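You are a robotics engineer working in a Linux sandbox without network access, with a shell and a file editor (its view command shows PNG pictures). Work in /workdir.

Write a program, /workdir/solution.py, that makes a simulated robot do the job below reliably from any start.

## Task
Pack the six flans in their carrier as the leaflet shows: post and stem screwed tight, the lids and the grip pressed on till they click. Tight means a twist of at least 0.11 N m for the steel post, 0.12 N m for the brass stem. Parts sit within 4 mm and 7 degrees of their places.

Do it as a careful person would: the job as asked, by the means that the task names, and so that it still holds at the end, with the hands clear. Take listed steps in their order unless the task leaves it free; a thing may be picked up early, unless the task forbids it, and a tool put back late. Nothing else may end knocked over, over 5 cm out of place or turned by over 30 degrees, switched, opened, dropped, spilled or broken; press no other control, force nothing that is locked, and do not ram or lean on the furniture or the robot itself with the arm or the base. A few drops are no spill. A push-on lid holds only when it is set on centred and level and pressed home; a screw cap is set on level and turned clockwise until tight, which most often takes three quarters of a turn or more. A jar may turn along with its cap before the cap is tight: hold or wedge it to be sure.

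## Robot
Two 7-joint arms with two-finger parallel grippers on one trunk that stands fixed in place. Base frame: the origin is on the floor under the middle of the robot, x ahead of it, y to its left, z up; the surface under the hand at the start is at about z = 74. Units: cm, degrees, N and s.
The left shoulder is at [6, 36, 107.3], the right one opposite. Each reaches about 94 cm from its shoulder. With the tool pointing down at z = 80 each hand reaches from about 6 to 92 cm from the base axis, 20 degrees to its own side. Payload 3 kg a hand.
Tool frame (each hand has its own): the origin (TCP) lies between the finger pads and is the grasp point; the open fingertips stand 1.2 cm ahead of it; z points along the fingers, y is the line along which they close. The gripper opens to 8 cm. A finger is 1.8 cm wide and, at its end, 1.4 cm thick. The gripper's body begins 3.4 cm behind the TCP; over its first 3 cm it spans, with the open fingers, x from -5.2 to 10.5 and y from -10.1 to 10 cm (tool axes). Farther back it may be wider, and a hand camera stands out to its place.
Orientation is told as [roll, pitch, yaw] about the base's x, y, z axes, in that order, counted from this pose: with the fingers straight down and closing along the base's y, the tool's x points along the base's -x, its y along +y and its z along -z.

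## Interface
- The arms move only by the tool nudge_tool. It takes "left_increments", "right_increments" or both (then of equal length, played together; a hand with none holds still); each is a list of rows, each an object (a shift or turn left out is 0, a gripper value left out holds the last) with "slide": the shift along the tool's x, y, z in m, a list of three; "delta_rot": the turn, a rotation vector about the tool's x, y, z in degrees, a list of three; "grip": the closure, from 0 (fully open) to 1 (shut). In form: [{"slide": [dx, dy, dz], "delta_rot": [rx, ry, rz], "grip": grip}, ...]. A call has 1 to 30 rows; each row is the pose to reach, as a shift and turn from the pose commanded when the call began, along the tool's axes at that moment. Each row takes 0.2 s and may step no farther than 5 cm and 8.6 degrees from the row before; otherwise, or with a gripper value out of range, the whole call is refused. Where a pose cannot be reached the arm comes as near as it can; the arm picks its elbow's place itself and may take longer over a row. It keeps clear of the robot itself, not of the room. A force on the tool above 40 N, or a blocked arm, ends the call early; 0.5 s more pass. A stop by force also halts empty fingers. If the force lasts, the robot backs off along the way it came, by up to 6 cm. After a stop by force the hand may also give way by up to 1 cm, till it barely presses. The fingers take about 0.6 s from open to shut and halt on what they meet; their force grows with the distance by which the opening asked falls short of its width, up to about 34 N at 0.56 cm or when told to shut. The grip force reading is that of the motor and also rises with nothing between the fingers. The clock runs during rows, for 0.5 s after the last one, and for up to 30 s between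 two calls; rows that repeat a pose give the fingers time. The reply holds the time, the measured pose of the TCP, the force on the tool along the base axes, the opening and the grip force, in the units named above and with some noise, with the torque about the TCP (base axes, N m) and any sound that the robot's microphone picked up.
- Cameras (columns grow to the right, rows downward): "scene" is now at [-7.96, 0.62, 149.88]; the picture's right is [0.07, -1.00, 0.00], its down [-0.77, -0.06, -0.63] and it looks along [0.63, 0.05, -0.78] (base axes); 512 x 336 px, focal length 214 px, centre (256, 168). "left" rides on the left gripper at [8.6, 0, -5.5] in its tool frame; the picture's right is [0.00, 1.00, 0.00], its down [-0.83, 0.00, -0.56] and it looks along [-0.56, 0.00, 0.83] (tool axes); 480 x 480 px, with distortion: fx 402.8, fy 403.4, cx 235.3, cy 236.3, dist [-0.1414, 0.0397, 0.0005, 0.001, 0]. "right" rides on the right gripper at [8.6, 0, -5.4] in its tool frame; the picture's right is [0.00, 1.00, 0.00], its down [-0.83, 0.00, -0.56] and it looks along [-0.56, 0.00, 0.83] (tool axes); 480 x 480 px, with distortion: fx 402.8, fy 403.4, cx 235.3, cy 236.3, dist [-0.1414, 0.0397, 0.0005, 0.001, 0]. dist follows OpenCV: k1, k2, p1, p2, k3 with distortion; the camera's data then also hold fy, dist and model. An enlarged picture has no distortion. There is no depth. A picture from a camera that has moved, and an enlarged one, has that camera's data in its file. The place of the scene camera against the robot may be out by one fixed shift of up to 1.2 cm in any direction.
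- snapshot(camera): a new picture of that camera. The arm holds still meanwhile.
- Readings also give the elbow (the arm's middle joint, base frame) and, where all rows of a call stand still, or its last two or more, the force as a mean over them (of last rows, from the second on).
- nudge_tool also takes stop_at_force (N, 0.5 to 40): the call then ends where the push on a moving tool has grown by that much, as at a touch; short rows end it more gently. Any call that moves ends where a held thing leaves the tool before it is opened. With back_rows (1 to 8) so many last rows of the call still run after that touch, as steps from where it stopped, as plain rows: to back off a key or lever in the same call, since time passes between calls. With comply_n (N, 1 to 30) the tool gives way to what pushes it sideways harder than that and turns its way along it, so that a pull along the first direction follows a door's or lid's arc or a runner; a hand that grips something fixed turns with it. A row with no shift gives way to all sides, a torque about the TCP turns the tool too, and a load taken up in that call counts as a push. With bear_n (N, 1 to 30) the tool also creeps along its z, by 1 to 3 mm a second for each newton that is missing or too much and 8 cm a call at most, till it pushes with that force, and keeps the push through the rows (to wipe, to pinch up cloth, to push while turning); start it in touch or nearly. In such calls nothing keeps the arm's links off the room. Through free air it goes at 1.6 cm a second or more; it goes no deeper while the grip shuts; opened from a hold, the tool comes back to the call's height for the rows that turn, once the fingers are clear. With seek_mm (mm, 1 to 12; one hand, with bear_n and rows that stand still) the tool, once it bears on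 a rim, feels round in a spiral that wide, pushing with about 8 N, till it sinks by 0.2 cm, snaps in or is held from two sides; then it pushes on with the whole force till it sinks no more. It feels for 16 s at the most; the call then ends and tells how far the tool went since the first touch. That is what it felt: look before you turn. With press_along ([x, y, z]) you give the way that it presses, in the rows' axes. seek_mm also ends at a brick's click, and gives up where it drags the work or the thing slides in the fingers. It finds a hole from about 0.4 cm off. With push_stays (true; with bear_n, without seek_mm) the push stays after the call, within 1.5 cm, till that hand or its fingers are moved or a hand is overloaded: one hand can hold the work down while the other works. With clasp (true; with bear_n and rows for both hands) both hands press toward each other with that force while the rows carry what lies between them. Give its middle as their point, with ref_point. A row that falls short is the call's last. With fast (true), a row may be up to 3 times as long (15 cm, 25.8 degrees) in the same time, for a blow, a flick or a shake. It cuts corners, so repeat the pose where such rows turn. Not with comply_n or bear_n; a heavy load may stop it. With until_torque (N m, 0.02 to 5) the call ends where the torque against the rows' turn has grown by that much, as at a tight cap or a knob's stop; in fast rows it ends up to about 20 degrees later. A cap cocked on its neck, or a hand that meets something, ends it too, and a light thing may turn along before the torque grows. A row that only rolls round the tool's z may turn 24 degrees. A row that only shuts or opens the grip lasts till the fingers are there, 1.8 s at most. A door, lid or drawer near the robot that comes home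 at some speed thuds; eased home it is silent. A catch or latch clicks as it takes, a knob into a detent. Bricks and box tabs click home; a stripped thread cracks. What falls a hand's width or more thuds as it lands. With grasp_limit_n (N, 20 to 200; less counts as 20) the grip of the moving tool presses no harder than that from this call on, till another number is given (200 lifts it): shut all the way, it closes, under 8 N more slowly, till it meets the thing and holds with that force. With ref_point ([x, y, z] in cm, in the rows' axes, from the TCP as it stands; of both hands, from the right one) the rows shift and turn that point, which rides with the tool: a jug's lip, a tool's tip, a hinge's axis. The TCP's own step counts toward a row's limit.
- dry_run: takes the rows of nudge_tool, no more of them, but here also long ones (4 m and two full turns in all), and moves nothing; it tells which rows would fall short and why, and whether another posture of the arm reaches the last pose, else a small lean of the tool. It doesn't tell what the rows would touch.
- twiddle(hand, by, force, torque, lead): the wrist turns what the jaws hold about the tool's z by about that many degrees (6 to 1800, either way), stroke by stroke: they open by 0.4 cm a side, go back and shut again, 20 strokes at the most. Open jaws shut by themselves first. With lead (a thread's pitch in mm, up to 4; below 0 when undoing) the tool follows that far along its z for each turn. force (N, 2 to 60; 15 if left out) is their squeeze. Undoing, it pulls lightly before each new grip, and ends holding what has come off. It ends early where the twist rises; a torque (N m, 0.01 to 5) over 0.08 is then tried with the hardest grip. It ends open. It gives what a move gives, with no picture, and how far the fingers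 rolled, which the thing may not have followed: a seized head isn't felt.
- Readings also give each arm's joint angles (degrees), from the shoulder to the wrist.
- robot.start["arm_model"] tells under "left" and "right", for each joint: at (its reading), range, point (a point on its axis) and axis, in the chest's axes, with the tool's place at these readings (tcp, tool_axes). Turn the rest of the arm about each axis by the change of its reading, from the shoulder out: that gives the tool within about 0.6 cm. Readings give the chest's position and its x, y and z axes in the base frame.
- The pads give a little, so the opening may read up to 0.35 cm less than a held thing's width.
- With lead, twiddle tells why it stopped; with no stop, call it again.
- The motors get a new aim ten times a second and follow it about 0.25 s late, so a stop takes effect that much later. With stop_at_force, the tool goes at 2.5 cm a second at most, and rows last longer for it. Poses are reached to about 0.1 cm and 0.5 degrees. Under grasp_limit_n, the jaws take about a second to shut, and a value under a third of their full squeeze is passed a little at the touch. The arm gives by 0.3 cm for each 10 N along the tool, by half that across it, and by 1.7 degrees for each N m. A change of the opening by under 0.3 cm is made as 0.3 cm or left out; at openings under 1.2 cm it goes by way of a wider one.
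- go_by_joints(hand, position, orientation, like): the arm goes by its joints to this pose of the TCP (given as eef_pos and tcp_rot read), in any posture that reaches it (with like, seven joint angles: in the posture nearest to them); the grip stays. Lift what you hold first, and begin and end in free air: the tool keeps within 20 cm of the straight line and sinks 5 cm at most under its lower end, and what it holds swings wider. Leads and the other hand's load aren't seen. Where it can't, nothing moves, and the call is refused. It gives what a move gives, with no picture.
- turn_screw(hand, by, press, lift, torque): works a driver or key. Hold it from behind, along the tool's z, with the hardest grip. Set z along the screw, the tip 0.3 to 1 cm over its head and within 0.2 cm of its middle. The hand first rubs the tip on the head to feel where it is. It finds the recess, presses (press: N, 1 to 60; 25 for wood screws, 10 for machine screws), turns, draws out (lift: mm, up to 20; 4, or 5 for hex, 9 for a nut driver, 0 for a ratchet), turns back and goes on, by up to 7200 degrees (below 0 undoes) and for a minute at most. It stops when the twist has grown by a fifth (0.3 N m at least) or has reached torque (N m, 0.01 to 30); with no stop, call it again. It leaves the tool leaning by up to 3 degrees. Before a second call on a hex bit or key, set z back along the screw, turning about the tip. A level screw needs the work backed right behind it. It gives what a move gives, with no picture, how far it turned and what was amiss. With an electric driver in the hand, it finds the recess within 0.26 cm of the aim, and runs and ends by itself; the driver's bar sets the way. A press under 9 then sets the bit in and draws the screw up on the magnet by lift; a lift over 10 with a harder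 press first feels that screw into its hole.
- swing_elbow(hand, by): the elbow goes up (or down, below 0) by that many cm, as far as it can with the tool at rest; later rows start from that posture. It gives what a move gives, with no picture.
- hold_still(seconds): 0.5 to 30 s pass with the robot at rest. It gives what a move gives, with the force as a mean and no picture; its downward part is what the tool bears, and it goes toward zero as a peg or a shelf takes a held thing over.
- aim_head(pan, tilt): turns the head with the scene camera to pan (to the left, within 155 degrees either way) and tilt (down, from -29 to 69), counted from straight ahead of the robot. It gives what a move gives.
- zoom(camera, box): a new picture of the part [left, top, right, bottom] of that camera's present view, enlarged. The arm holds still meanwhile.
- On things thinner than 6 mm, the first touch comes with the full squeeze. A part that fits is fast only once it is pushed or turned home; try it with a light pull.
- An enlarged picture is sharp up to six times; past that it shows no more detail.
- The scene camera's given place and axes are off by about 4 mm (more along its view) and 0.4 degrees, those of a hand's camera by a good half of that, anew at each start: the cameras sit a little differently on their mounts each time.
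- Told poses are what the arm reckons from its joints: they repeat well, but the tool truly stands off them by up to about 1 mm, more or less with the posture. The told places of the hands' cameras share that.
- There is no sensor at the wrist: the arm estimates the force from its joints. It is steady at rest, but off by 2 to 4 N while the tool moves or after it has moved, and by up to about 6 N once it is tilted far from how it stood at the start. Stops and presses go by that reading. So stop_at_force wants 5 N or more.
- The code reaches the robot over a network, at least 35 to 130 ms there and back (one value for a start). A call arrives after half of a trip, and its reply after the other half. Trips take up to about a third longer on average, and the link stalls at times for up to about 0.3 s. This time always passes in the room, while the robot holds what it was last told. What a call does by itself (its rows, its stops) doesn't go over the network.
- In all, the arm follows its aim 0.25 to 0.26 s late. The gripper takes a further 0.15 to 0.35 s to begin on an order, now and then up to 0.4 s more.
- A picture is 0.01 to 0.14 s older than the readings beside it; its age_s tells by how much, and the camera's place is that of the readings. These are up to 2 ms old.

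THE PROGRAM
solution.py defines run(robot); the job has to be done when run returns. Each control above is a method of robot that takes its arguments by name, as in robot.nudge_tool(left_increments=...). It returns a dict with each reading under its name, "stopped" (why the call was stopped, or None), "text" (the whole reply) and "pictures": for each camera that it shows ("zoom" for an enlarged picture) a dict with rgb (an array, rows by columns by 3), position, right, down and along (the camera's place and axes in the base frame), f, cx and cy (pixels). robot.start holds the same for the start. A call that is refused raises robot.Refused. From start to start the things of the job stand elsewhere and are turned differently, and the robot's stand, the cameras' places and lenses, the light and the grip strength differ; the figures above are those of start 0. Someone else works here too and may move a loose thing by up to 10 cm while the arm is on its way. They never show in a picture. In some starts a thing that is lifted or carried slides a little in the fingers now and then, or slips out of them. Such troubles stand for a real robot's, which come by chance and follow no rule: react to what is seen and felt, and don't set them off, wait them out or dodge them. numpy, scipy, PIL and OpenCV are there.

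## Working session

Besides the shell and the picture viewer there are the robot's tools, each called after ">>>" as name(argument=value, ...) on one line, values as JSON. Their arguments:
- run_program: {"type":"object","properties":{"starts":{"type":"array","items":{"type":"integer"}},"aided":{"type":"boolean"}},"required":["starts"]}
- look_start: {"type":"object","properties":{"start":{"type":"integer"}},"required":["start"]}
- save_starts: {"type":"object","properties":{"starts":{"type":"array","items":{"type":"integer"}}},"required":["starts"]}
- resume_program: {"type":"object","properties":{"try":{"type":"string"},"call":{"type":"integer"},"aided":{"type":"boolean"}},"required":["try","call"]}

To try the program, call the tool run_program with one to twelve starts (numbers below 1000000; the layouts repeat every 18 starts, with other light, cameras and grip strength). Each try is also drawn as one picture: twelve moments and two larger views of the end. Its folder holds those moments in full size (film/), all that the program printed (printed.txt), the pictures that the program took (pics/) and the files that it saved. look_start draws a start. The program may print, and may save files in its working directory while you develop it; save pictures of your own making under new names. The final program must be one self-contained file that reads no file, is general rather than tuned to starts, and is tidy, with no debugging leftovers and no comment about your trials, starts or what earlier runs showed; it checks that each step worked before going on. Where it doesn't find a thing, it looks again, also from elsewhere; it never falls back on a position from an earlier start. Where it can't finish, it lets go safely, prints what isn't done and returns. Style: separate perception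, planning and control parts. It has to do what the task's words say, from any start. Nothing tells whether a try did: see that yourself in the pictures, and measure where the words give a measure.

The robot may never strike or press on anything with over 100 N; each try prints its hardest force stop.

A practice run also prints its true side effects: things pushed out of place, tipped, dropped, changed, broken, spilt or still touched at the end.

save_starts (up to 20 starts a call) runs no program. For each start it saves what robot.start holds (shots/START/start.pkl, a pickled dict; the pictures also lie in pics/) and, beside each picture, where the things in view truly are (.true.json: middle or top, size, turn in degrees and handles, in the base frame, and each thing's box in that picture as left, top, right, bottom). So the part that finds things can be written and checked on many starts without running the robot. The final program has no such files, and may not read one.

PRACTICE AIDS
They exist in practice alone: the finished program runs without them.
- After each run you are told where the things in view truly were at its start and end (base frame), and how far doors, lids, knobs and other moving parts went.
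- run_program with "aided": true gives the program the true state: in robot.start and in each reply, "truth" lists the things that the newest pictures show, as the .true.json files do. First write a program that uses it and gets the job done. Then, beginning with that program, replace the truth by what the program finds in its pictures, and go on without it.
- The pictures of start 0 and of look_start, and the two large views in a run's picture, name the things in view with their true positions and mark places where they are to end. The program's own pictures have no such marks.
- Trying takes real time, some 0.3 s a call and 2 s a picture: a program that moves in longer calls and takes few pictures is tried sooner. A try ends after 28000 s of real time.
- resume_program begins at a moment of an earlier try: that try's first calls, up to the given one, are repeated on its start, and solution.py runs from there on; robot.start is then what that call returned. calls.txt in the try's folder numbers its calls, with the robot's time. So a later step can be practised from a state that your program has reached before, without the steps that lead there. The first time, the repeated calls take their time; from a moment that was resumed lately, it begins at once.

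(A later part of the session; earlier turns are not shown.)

View /tmp/a.png

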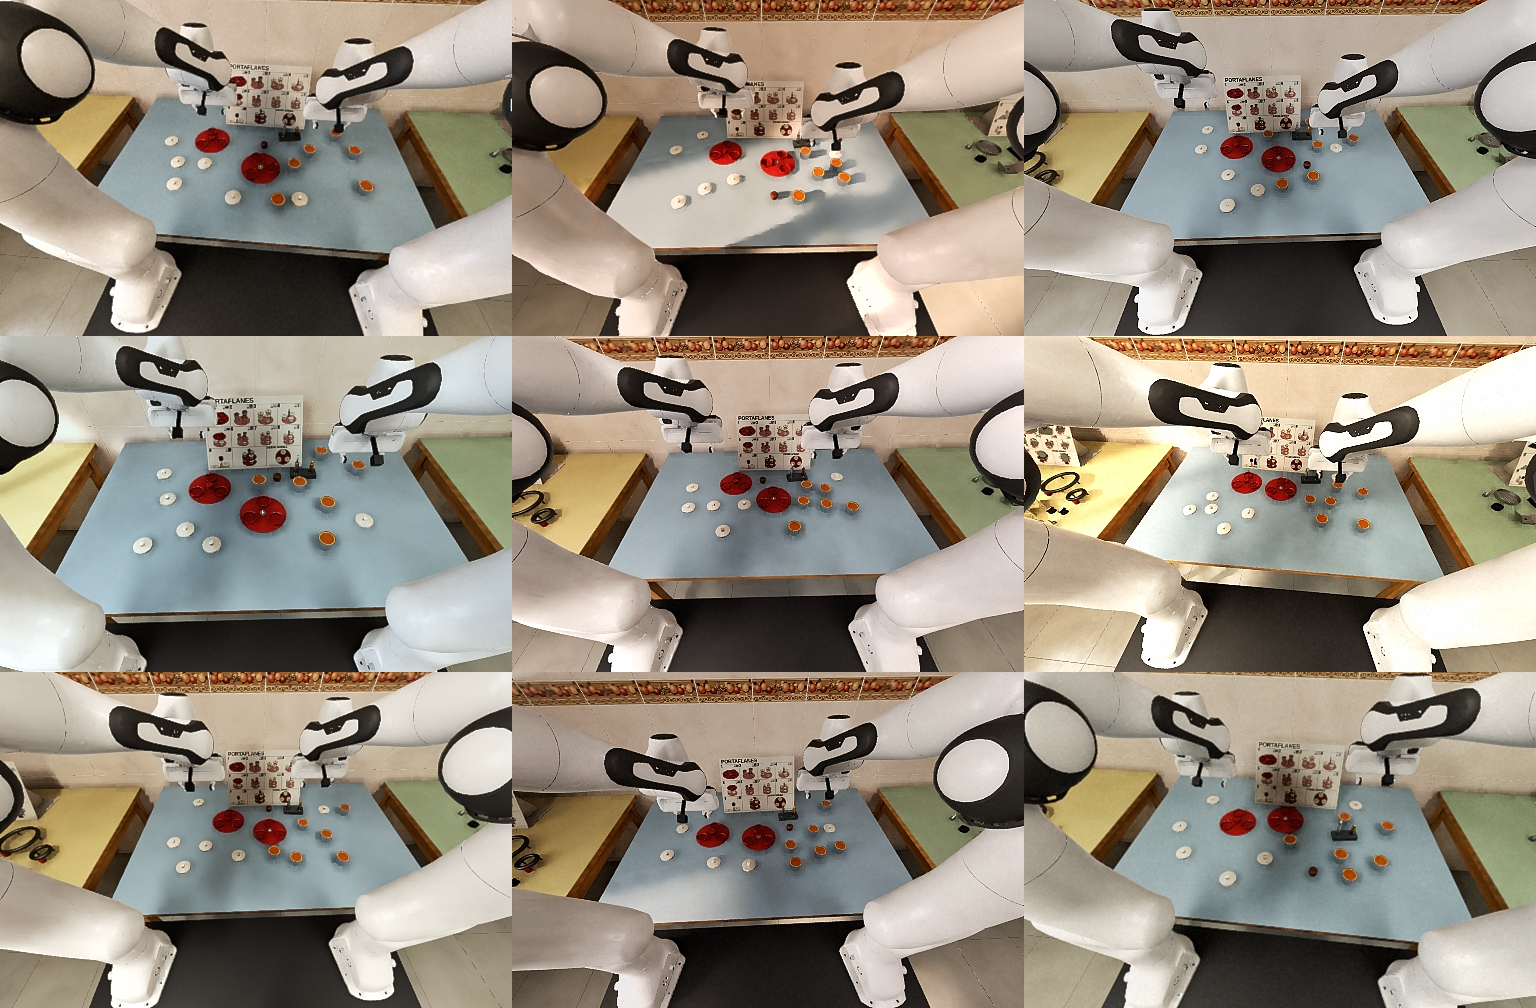

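View /tmp/b.png

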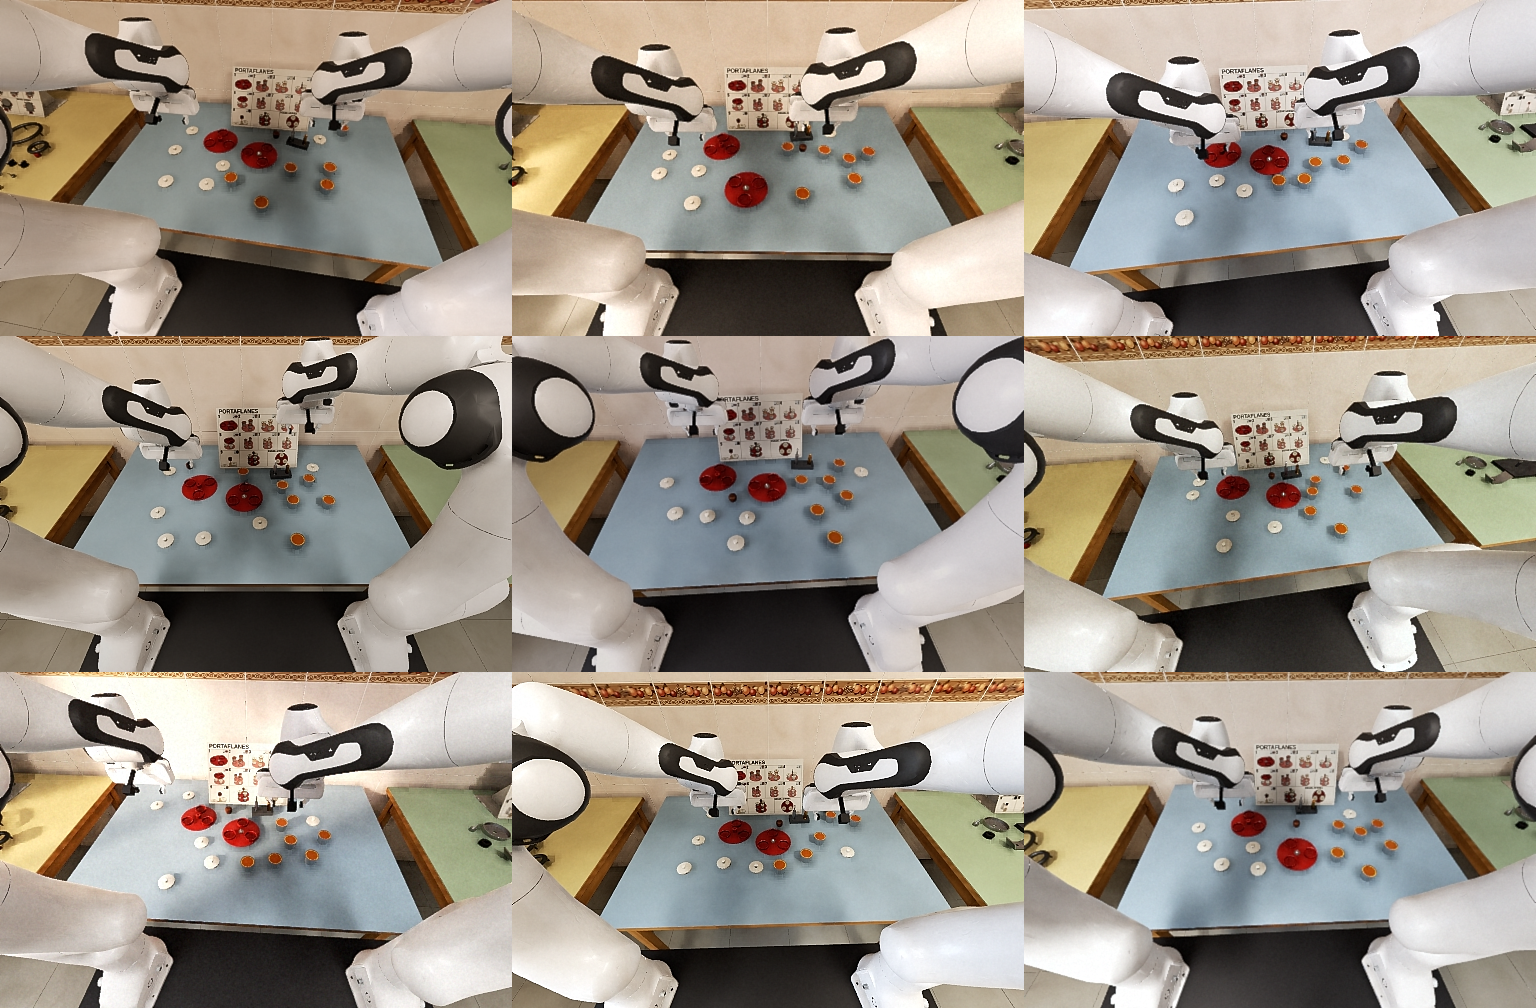

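```bash
cd /workdir; cat > solution.py <<'E'
import numpy as np
from PIL import Image
def run(robot):
    print(robot.start.keys())
    rows=lambda s:[{"slide":[0,s*0.04*(i+1),-0.01*(i+1)]} for i in range(6)]
    r=robot.nudge_tool(left_increments=rows(1),right_increments=rows(-1))
    print(r['text']); print(r.keys(), r['pictures'].keys())
    print(r.get('truth'))
    r=robot.snapshot(camera='scene'); print(r['text'])
    for box in ([220,58,316,134],[224,62,272,100],[266,62,314,100],[224,92,272,132],[266,92,314,132],[236,146,286,190],[190,120,236,158],[255,115,310,155],[265,185,315,215]):
        r=robot.zoom(camera='scene',box=box); print(r['text'])
        print({k:(v if k!='rgb' else v.shape) for k,v in r['pictures']['zoom'].items()})
    print(r.get('truth'))
E
```

```text
(no output)
```

>>> run_program(starts=[0], aided=true)

```text
start 0: the program ran to its end; ended at 4 s after 11 calls; force stops 0; side effects: none; picture: runs/003_start0/film.png
truly, at the start (base frame, cm): flan carrier base middle [52.5, 4.3, 75.4], turned 171.0 degrees; upper flan tier middle [68.9, 29.9, 75.2], turned -79.0 degrees; filled flan mould middle [53.5, -10.5, 76.3], turned -90.0 degrees; filled flan mould middle [43.9, -39.1, 76.3], turned -36.0 degrees; filled flan mould middle [63.7, -38.5, 76.3], turned 34.0 degrees; filled flan mould middle [34.7, -3.6, 76.3], turned -173.0 degrees; filled flan mould middle [75.3, -31.6, 76.3], turned 128.0 degrees; filled flan mould middle [62.8, -17.8, 76.3], turned -30.0 degrees; steel post middle [73.6, -5.9, 79.6], turned -82.0 degrees; brass stem middle [74.5, -12.3, 78.1], turned -82.0 degrees; wooden grip middle [66.4, 3.4, 75.6], turned 94.0 degrees; white flan lid middle [53.1, 30.0, 75.1], turned -88.0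 degrees; white flan lid middle [40.6, 40.2, 75.1], turned -11.0 degrees; white flan lid middle [52.9, 42.6, 75.1], turned -98.0 degrees; white flan lid middle [36.2, 14.3, 75.1], turned 139.0 degrees; white flan lid middle [66.2, 50.0, 75.1], turned -43.0 degrees
truly, at the end (base frame, cm): flan carrier base middle [52.5, 4.3, 75.4], turned 171.0 degrees; upper flan tier middle [68.9, 29.9, 75.2], turned -79.0 degrees; filled flan mould middle [53.5, -10.5, 76.3], turned -90.0 degrees; filled flan mould middle [43.9, -39.1, 76.3], turned -36.0 degrees; filled flan mould middle [63.7, -38.5, 76.3], turned 34.0 degrees; filled flan mould middle [34.7, -3.6, 76.3], turned -173.0 degrees; filled flan mould middle [75.3, -31.6, 76.3], turned 128.0 degrees; filled flan mould middle [62.8, -17.8, 76.3], turned -30.0 degrees; steel post middle [73.6, -5.9, 79.6], turned -82.0 degrees; brass stem middle [74.5, -12.3, 78.1], turned -82.0 degrees; wooden grip middle [66.4, 3.4, 75.6], turned 94.0 degrees; white flan lid middle [53.1, 30.0, 75.1], turned -88.0 degrees; white flan lid middle [40.6, 40.2, 75.1], turned -11.0 degrees; white flan lid middle [52.9, 42.6, 75.1], turned -98.0 degrees; white flan lid middle [36.2, 14.3, 75.1], turned 139.0 degrees; white flan lid middle [66.2, 50.0, 75.1], turned -43.0 degrees
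0.24 times; it has an f, cx and cy of its own
{'position': array([ -7.96,   0.62, 149.88]), 'right': array([ 0.0732, -0.9973,  0.    ]), 'down': array([-0.7732, -0.0567, -0.6317]), 'along': array([ 0.63  ,  0.0462, -0.7752]), 'f': 2189.7, 'cx': -92.2, 'cy': -159.7, 'age_s': 0.039, 'rgb': (336, 512, 3)}
[{'name': 'flan carrier base', 'centre': [52.5, 4.3, 75.4], 'size': [17.8, 17.8, 2.8], 'yaw': 171.0, 'tilt': 0, 'foot_top_z': [74.0, 76.8]}, {'name': 'upper flan tier', 'centre': [68.9, 29.9, 75.2], 'size': [17.8, 17.8, 2.4], 'yaw': -79.0, 'tilt': 0, 'foot_top_z': [74.0, 76.4]}, {'name': 'filled flan mould', 'centre': [53.5, -10.5, 76.3], 'size': [5.7, 5.7, 4.6], 'yaw': -90.0, 'tilt': 0, 'foot_top_z': [74.0, 78.6]}, {'name': 'filled flan mould', 'centre': [43.9, -39.1, 76.3], 'size': [5.7, 5.7, 4.6], 'yaw': -36.0, 'tilt': 0, 'foot_top_z': [74.0, 78.6]}, {'name': 'filled flan mould', 'centre': [63.7, -38.5, 76.3], 'size': [5.7, 5.7, 4.6], 'yaw': 34.0, 'tilt': 0, 'foot_top_z': [74.0, 78.6]}, {'name': 'filled flan mould', 'centre': [34.7, -3.6, 76.3], 'size': [5.7, 5.7, 4.6], 'yaw': -173.0, 'tilt': 0, 'foot_top_z': [74.0, 78.6]}, {'name': 'filled flan mould', 'centre': [75.3, -31.6, 76.3], 'size': [5.7, 5.7, 4.6], 'yaw': 128.0, 'tilt': 0, 'foot_top_z': [74.0, 78.6]}, {'name': 'filled flan mould', 'centre': [62.8, -17.8, 76.3], 'size': [5.7, 5.7, 4.6], 'yaw': -30.0, 'tilt': 0, 'foot_top_z': [74.0, 78.6]}, {'name': 'steel post', 'centre': [73.6, -5.9, 79.6], 'size': [1.9, 1.6, 10.3], 'yaw': -82.0, 'tilt': 0, 'foot_top_z': [74.5, 84.8]}, {'name': 'brass stem', 'centre': [74.5, -12.3, 78.1], 'size': [1.9, 1.6, 7.3], 'yaw': -82.0, 'tilt': 0, 'foot_top_z': [74.5, 81.8]}, {'name': 'wooden grip', 'centre': [66.4, 3.4, 75.6], 'size': [3.6, 3.6, 3.2], 'yaw': 94.0, 'tilt': 0, 'foot_top_z':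 [74.0, 77.2]}, {'name': 'white flan lid', 'centre': [53.1, 30.0, 75.1], 'size': [6.4, 6.4, 2.3], 'yaw': -88.0, 'tilt': 0, 'foot_top_z': [74.0, 76.3]}, {'name': 'white flan lid', 'centre': [40.6, 40.2, 75.1], 'size': [6.4, 6.4, 2.3], 'yaw': -11.0, 'tilt': 0, 'foot_top_z': [74.0, 76.3]}, {'name': 'white flan lid', 'centre': [52.9, 42.6, 75.1], 'size': [6.4, 6.4, 2.3], 'yaw': -98.0, 'tilt': 0, 'foot_top_z': [74.0, 76.3]}, {'name': 'white flan lid', 'centre': [36.2, 14.3, 75.1], 'size': [6.4, 6.4, 2.3], 'yaw': 139.0, 'tilt': 0, 'foot_top_z': [74.0, 76.3]}, {'name': 'white flan lid', 'centre': [66.2, 50.0, 75.1], 'size': [6.4, 6.4, 2.3], 'yaw': -43.0, 'tilt': 0, 'foot_top_z': [74.0, 76.3]}]
```

```bash
cd /workdir; ls -R runs/003_start0; cut -c1-400 runs/003_start0/printed.txt | head -70; cat runs/003_start0/calls.txt
```

```text
runs/003_start0:
calls.txt
film
film.png
pics
printed.txt
solution.py

runs/003_start0/film:
00_0s.png
01_0s.png
02_0s.png
03_2s.png
04_2s.png
05_2s.png
06_2s.png
07_2s.png
08_2s.png
09_4s.png
10_4s.png
11_4s.png

runs/003_start0/pics:
000_left.json
000_left.png
000_right.json
000_right.png
000_scene.json
000_scene.png
002_scene.json
002_scene.png
003_zoom.json
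003_zoom.png
004_zoom.json
004_zoom.png
005_zoom.json
005_zoom.png
006_zoom.json
006_zoom.png
007_zoom.json
007_zoom.png
008_zoom.json
008_zoom.png
009_zoom.json
009_zoom.png
010_zoom.json
010_zoom.png
011_zoom.json
011_zoom.png
dict_keys(['stopped', 'text', 'time', 'left_eef_pos', 'left_tcp_rot', 'left_wrist_force', 'left_wrist_torque', 'left_gripper_width', 'left_grasp_force', 'left_joint angles', 'left_elbow', 'right_eef_pos', 'right_tcp_rot', 'right_wrist_force', 'right_wrist_torque', 'right_gripper_width', 'right_grasp_force', 'right_joint angles', 'right_elbow', 'chest position', 'chest axes', 'head pan, tilt', 'tru
time: 1.9
left_eef_pos: [57.68, 47.96, 106.6]
left_tcp_rot: [-0.1, 0.0, 0.0]
left_wrist_force: [0.2, -1.6, -0.5]
left_wrist_torque: [0.24, 0.12, -0.21]
left_gripper_width: 8.02
left_grasp_force: 0.1
left_joint angles: [-5.3, -2.6, -7.7, 122.4, -0.3, 60.2, -12.8]
left_elbow: [12.59, 37.67, 139.19]
right_eef_pos: [54.27, -44.21, 105.22]
right_tcp_rot: [0.1, -0.1, 0.0]
right_wrist_force: [0.6, 0.3, 0.7]
right_wrist_torque: [-0.06, 0.11, -0.05]
right_gripper_width: 8.02
right_grasp_force: 0.0
right_joint angles: [1.3, -8.8, -10.7, 131.4, -1.9, 57.2, -8.2]
right_elbow: [9.2, -37.49, 139.8]
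left joints allow a turn about the tool's z of: [190.0, -130.0]
right joints allow a turn about the tool's z of: [130.0, -200.0]
chest position: [-0.0, 0.01, 107.3]
chest axes: [[1.0, 0.0, 0.0001], [0.0, 1.0, 0.0], [-0.0001, 0.0, 1.0]]
head pan, tilt: [4.2, 50.8]
dict_keys(['stopped', 'text', 'time', 'left_eef_pos', 'left_tcp_rot', 'left_wrist_force', 'left_wrist_torque', 'left_gripper_width', 'left_grasp_force', 'left_joint angles', 'left_elbow', 'right_eef_pos', 'right_tcp_rot', 'right_wrist_force', 'right_wrist_torque', 'right_gripper_width', 'right_grasp_force', 'right_joint angles', 'right_elbow', "left joints allow a turn about the tool's z of", "rig
[{'name': 'flan carrier base', 'centre': [52.5, 4.3, 75.4], 'size': [17.8, 17.8, 2.8], 'yaw': 171.0, 'tilt': 0, 'foot_top_z': [74.0, 76.8]}, {'name': 'upper flan tier', 'centre': [68.9, 29.9, 75.2], 'size': [17.8, 17.8, 2.4], 'yaw': -79.0, 'tilt': 0, 'foot_top_z': [74.0, 76.4]}, {'name': 'filled flan mould', 'centre': [53.5, -10.5, 76.3], 'size': [5.7, 5.7, 4.6], 'yaw': -90.0, 'tilt': 0, 'foot_top
taken
4.42 times; it has an f, cx and cy of its own
{'position': array([ -7.96,   0.62, 149.88]), 'right': array([ 0.0732, -0.9973,  0.    ]), 'down': array([-0.7732, -0.0567, -0.6317]), 'along': array([ 0.63  ,  0.0462, -0.7753]), 'f': 945.4, 'cx': 202.9, 'cy': 486.3, 'age_s': 0.036, 'rgb': (336, 512, 3)}
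8.84 times; it has an f, cx and cy of its own
{'position': array([ -7.96,   0.62, 149.88]), 'right': array([ 0.0732, -0.9973,  0.    ]), 'down': array([-0.7732, -0.0567, -0.6317]), 'along': array([ 0.63  ,  0.0462, -0.7752]), 'f': 1890.7, 'cx': 326.7, 'cy': 937.3, 'age_s': 0.042, 'rgb': (336, 512, 3)}
8.84 times; it has an f, cx and cy of its own
{'position': array([ -7.96,   0.62, 149.88]), 'right': array([ 0.0732, -0.9973,  0.    ]), 'down': array([-0.7732, -0.0567, -0.6317]), 'along': array([ 0.63  ,  0.0462, -0.7752]), 'f': 1890.7, 'cx': -44.6, 'cy': 937.3, 'age_s': 0.039, 'rgb': (336, 512, 3)}
8.40 times; it has an f, cx and cy of its own
{'position': array([ -7.96,   0.62, 149.88]), 'right': array([ 0.0732, -0.9973,  0.    ]), 'down': array([-0.7732, -0.0567, -0.6317]), 'along': array([ 0.63  ,  0.0462, -0.7752]), 'f': 1796.2, 'cx': 323.2, 'cy': 638.4, 'age_s': 0.055, 'rgb': (336, 512, 3)}
8.40 times; it has an f, cx and cy of its own
{'position': array([ -7.96,   0.62, 149.88]), 'right': array([ 0.0732, -0.9973,  0.    ]), 'down': array([-0.7732, -0.0567, -0.6317]), 'along': array([ 0.63  ,  0.0462, -0.7752]), 'f': 1796.2, 'cx': -29.6, 'cy': 638.4, 'age_s': 0.024, 'rgb': (336, 512, 3)}
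7.64 times; it has an f, cx and cy of its own
{'position': array([ -7.96,   0.62, 149.88]), 'right': array([ 0.0732, -0.9973,  0.    ]), 'down': array([-0.7732, -0.0567, -0.6317]), 'along': array([ 0.63  ,  0.0462, -0.7752]), 'f': 1632.9, 'cx': 217.8, 'cy': 168.0, 'age_s': 0.03, 'rgb': (336, 512, 3)}
8.84 times; it has an f, cx and cy of its own
{'position': array([ -7.96,   0.62, 149.88]), 'right': array([ 0.0732, -0.9973,  0.    ]), 'down': array([-0.7732, -0.0567, -0.6317]), 'along': array([ 0.63  ,  0.0462, -0.7752]), 'f': 1890.7, 'cx': 636.2, 'cy': 424.4, 'age_s': 0.027, 'rgb': (336, 512, 3)}
8.40 times; it has an f, cx and cy of its own
{'position': array([ -7.96,   0.62, 149.88]), 'right': array([ 0.0732, -0.9973,  0.    ]), 'down': array([-0.7732, -0.0567, -0.6317]), 'along': array([ 0.63  ,  0.0462, -0.7752]), 'f': 1796.2, 'cx': 33.4, 'cy': 445.2, 'age_s': 0.023, 'rgb': (336, 512, 3)}
10.24 times; it has an f, cx and cy of its own
{'position': array([ -7.96,   0.62, 149.88]), 'right': array([ 0.0732, -0.9973,  0.    ]), 'down': array([-0.7732, -0.0567, -0.6317]), 'along': array([ 0.63  ,  0.0462, -0.7752]), 'f': 2189.7, 'cx': -92.2, 'cy': -159.7, 'age_s': 0.039, 'rgb': (336, 512, 3)}
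[{'name': 'flan carrier base', 'centre': [52.5, 4.3, 75.4], 'size': [17.8, 17.8, 2.8], 'yaw': 171.0, 'tilt': 0, 'foot_top_z': [74.0, 76.8]}, {'name': 'upper flan tier', 'centre': [68.9, 29.9, 75.2], 'size': [17.8, 17.8, 2.4], 'yaw': -79.0, 'tilt': 0, 'foot_top_z': [74.0, 76.4]}, {'name': 'filled flan mould', 'centre': [53.5, -10.5, 76.3], 'size': [5.7, 5.7, 4.6], 'yaw': -90.0, 'tilt': 0, 'foot_top
1 1.9 s nudge_tool
2 2.2 s snapshot
3 2.3 s zoom
4 2.5 s zoom
5 2.6 s zoom
6 2.8 s zoom
7 2.9 s zoom
8 3.1 s zoom
9 3.2 s zoom
10 3.3 s zoom
11 3.5 s zoom
```

```bash
cd /workdir; mkdir -p dev; cat > dev/mont.py <<'E'
import sys
from PIL import Image, ImageDraw
# usage: mont.py out cols scale files...
out,cols,scale=sys.argv[1],int(sys.argv[2]),float(sys.argv[3])
fs=sys.argv[4:]
ims=[Image.open(f).convert('RGB') for f in fs]
ims=[i.resize((int(i.width*scale),int(i.height*scale)),Image.LANCZOS) for i in ims]
w=max(i.width for i in ims);h=max(i.height for i in ims)
W=Image.new('RGB',(w*cols,h*((len(ims)+cols-1)//cols)))
for k,i in enumerate(ims):
    ImageDraw.Draw(i).text((3,3),fs[k].split('/')[-1],fill=(255,255,0))
    W.paste(i,((k%cols)*w,(k//cols)*h))
W.save(out)
E
P=runs/003_start0/pics; python3 dev/mont.py /tmp/a.png 1 3 $P/003_zoom.png;python3 dev/mont.py /tmp/b.png 2 1.7 $P/00[4-7]_zoom.png; python3 dev/mont.py /tmp/c.png 2 1.6 $P/00[89]_zoom.png $P/01*_zoom.png
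```

```text
(no output)
```

View /tmp/a.png

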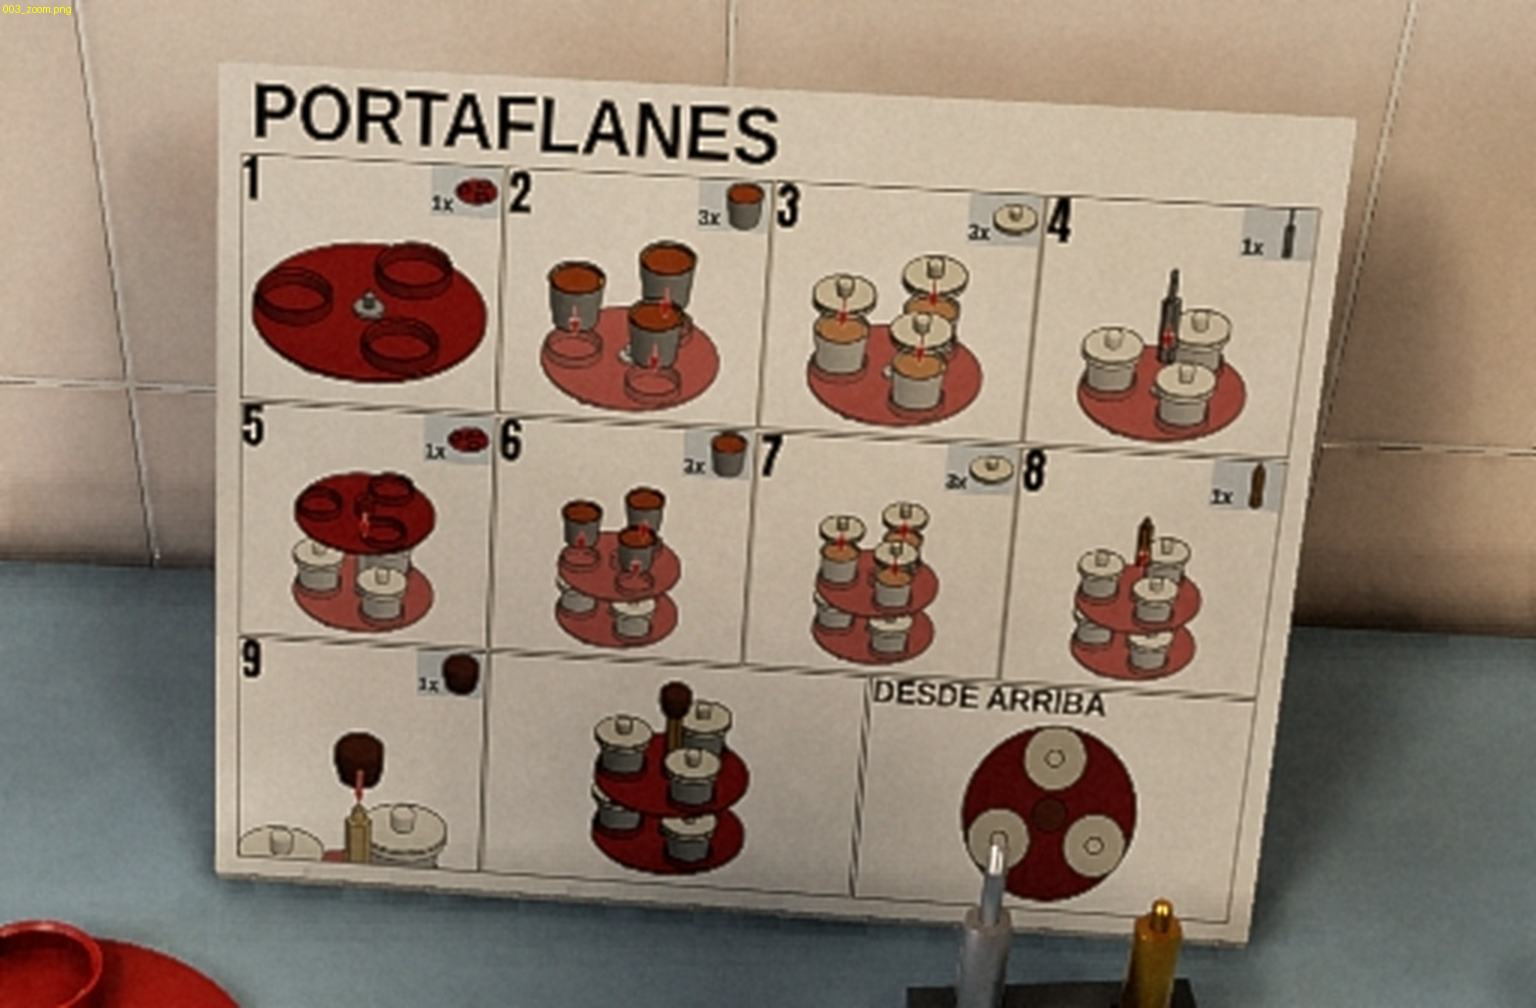

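View /tmp/b.png

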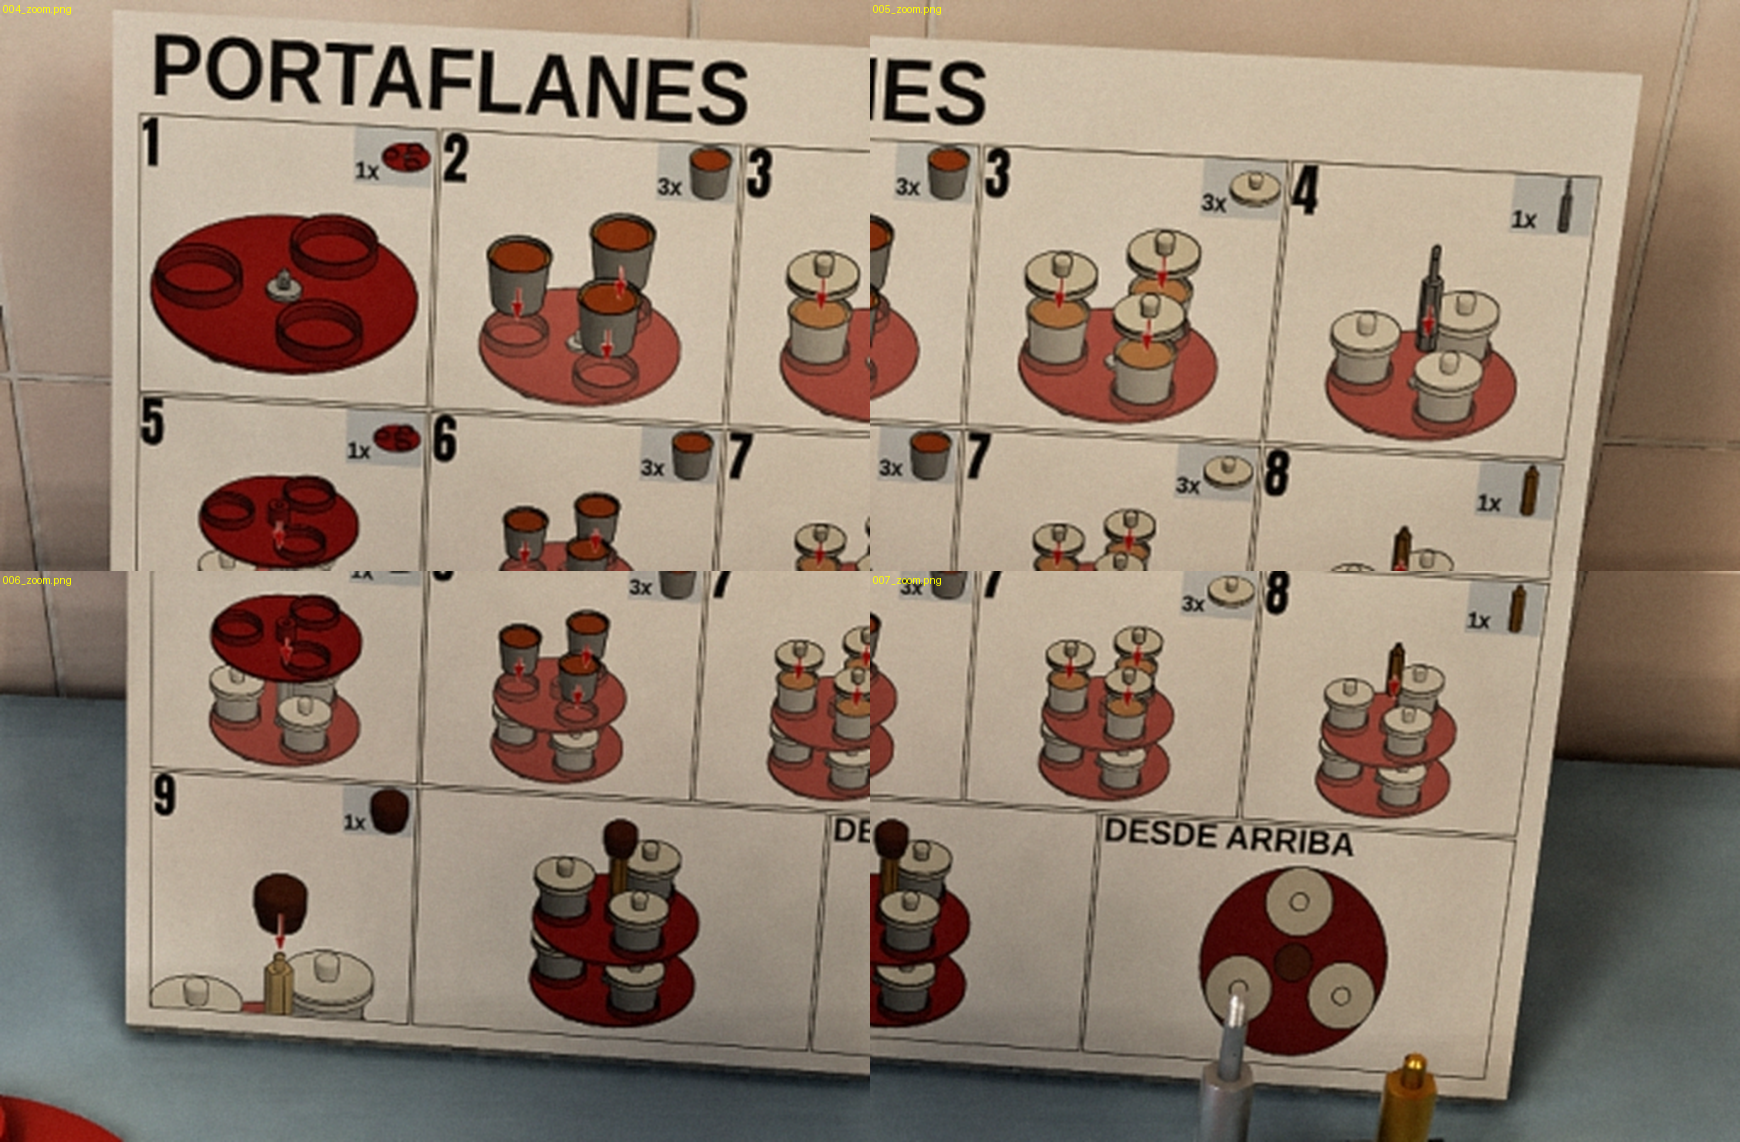

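View /tmp/c.png

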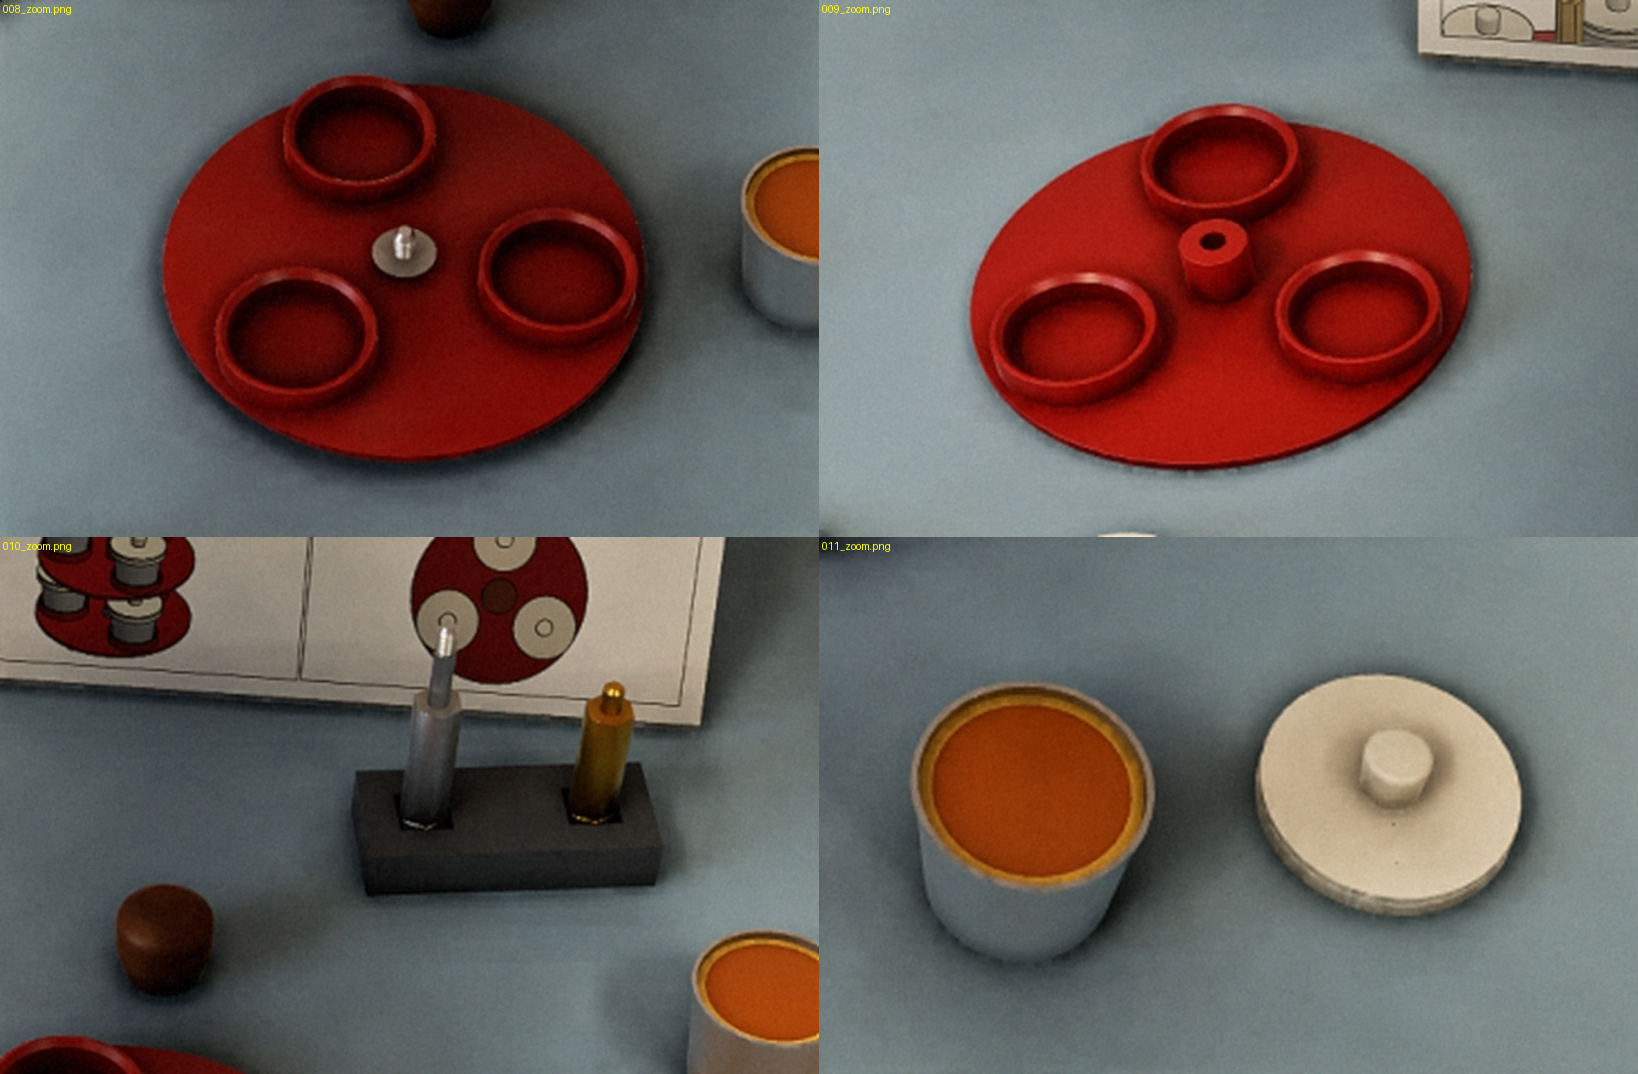

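View /workdir/runs/003_start0/film.png

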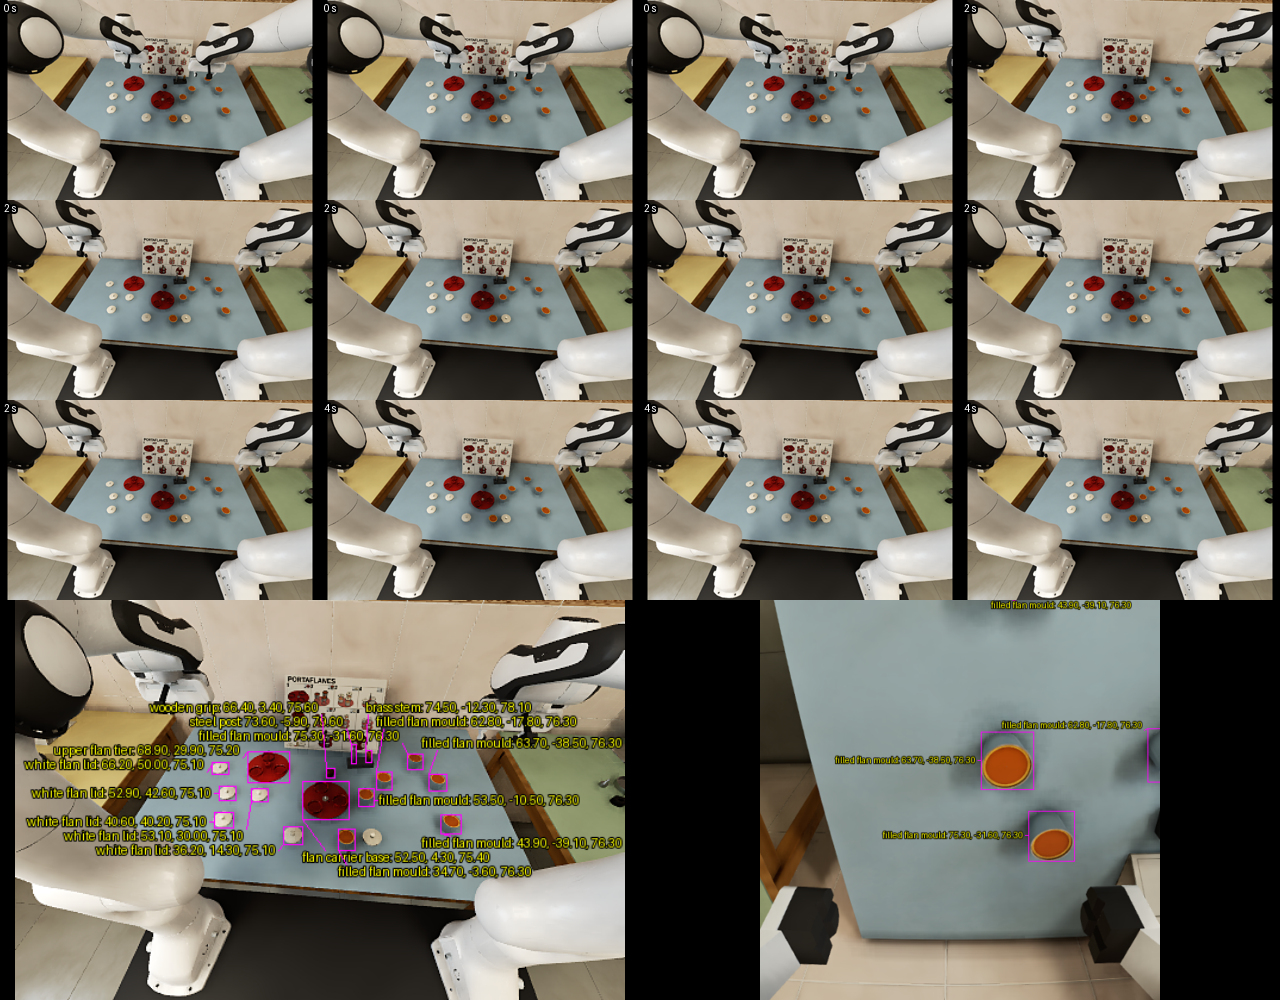

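```bash
cd /workdir; cat > dev/xlib.py <<'E'
import numpy as np, cv2, time, pickle
from scipy.spatial.transform import Rotation as Rot
DOWN=np.diag([-1.,1.,-1.])
def rot(yaw=0,pitch=0,roll=0):
    return Rot.from_euler('xyz',[roll,pitch,yaw],degrees=True).as_matrix()@DOWN
class X:
    def __init__(s,robot):
        s.robot=robot; s.r=dict(robot.start); s.last=robot.start
        if 'left_eef_pos' not in s.r: s.up(robot.hold_still(seconds=0.5))
    def up(s,r):
        s.r.update(r); s.last=r; return r
    def pose(s,h):
        a=s.r[h+'_tcp_rot']
        return np.array(s.r[h+'_eef_pos']),rot(a[2],a[1],a[0])
    def show(s,h,tag=''):
        r=s.last
        extra=[l for l in r['text'].split('\n') if not l.startswith(('time','left_','right_','chest','head','left joints','right joints'))]
        print(tag,'t',s.r['time'],h,s.r[h+'_eef_pos'],s.r[h+'_tcp_rot'],'F',s.r[h+'_wrist_force'],'T',s.r[h+'_wrist_torque'],'w',s.r[h+'_gripper_width'],s.r[h+'_grasp_force'],'| stop',r['stopped'],extra)
    def rows(s,h,wps,grip=None,step=4.0,astep=8.0):
        p0,R0=s.pose(h); out=[]; p,R=p0,R0
        for q,Q in wps:
            q=np.array(q,float)
            if Q is None: Q=R
            rv=Rot.from_matrix(R.T@Q).as_rotvec()
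            n=int(max(1,np.ceil(np.linalg.norm(q-p)/step),np.ceil(np.degrees(np.linalg.norm(rv))/astep)))
            for i in range(1,n+1):
                pi=p+(q-p)*i/n; Ri=R@Rot.from_rotvec(rv*i/n).as_matrix()
                row={'slide':(R0.T@(pi-p0)/100).tolist(),'delta_rot':Rot.from_matrix(R0.T@Ri).as_rotvec(degrees=True).tolist()}
                if grip is not None: row['grip']=grip
                out.append(row)
            p,R=q,Q
        return out
    def go(s,h,p,R=None,grip=None,step=4.0,astep=8.0,tag=None,**kw):
        while True:
            rows=s.rows(h,[(p,R)],grip,step,astep)
            r=s.up(s.robot.nudge_tool(**{h+'_increments':rows[:30]},**kw))
            if len(rows)<=30 or r['stopped']: break
        if tag or r['stopped']: s.show(h,tag or 'go')
        return r
    def rel(s,h,d,**kw):
        p,R=s.pose(h); return s.go(h,p+np.array(d),R,**kw)
    def grip(s,h,w,tag='grip',**kw):
        r=s.up(s.robot.nudge_tool(**{h+'_increments':[{'grip':float(np.clip(1-w/8,0,1))}]},**kw))
        if tag: s.show(h,tag)
        return r
    def still(s,h,n,tag='still',**kw):
        r=s.up(s.robot.nudge_tool(**{h+'_increments':[{}]*n},**kw)); s.show(h,tag); return r
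    def campose(s,h):
        p,R=s.pose(h)
        return p+R@[8.55,0,-5.4], R@np.array([[0,1,0],[-.8268,0,-.5625],[-.5625,0,.8268]]).T
    def zoom(s,h,pt,half):
        if h=='scene':
            c=s.scene; C=np.array(c['position']); A=np.array([c['right'],c['down'],c['along']]).T
            v=A.T@(np.array(pt)-C); u=c['f']*v[:2]/v[2]+[c['cx'],c['cy']]; k=c['f']*half/v[2]
            box=[u[0]-k*1.52,u[1]-k,u[0]+k*1.52,u[1]+k]
        else:
            C,A=s.campose(h); v=A.T@(np.array(pt)-C); u=403*v[:2]/v[2]+[235.3,236.3]; k=403*half/v[2]
            box=np.clip([u[0]-k,u[1]-k,u[0]+k,u[1]+k],0,480)
        return s.up(s.robot.zoom(camera=h,box=[int(round(b)) for b in box]))
    def snap(s,h):
        r=s.up(s.robot.snapshot(camera=h))
        if h=='scene': s.scene=r['pictures']['scene']
        return r
    def truth(s,*names):
        for t in s.r.get('truth',[]):
            if any(n in t['name'] for n in names): print('   ',t['name'],t['centre'],'yaw',t['yaw'],'tilt',t['tilt'],t['foot_top_z'])
E
cat > dev/e1.py <<'E'
def run(robot):
    x=X(robot); x.scene=robot.start['pictures']['scene']
    h='right'
    x.go(h,[66,-9,92],rot(0,-50),tag='a')
    x.go(h,[66,-9,86.5],rot(0,-50),tag='a')
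    x.snap(h); x.zoom(h,[73.6,-5.9,83],2.5); x.zoom(h,[74.5,-12.3,80],2.5); x.zoom(h,[74,-9,78],7)
    x.go(h,[66,-9,95],rot(0,0),tag='a')
    x.go(h,[73.6,-5.9,92],rot(0,0),tag='a')
    x.snap(h); x.zoom(h,[73.6,-5.9,83],2.5)
    x.go(h,[52.5,4.3,92],rot(0,0),tag='a')
    x.snap(h)
    x.go(h,[52.5,4.3,82],rot(0,0),tag='a')
    x.snap(h); x.zoom(h,[52.5,4.3,76],2)
    x.go(h,[52.5,4.3,90],rot(0,0),tag='a')
    x.go(h,[55,-20,95],rot(0,0),tag='a')
    h='left'
    x.go(h,[68.9,29.9,92],rot(0,0),tag='a')
    x.snap(h)
    x.go(h,[68.9,29.9,82],rot(0,0),tag='a')
    x.snap(h); x.zoom(h,[68.9,29.9,76],2)
    x.go(h,[75.9,29.9,86],rot(0,0),tag='a')
    x.snap(h); x.zoom(h,[68.9,29.9,76],2)
    x.go(h,[45,29.9,90],rot(0,-50),tag='a')
    x.go(h,[45,29.9,82],rot(0,-50),tag='a')
    x.snap(h); x.zoom(h,[53.1,30,75],4); x.zoom(h,[68.9,29.9,75],5)
    x.go(h,[45,29.9,95],rot(0,-50),tag='a')
    x.go(h,[52,10,103],rot(-90,-55),tag='a')
    x.snap(h)
    x.go('right',[55,-20,95],rot(-90,0),tag='a')
    x.snap(h)
    x.snap('scene')
E
cat dev/xlib.py dev/e1.py > solution.py
```

```text
(no output)
```

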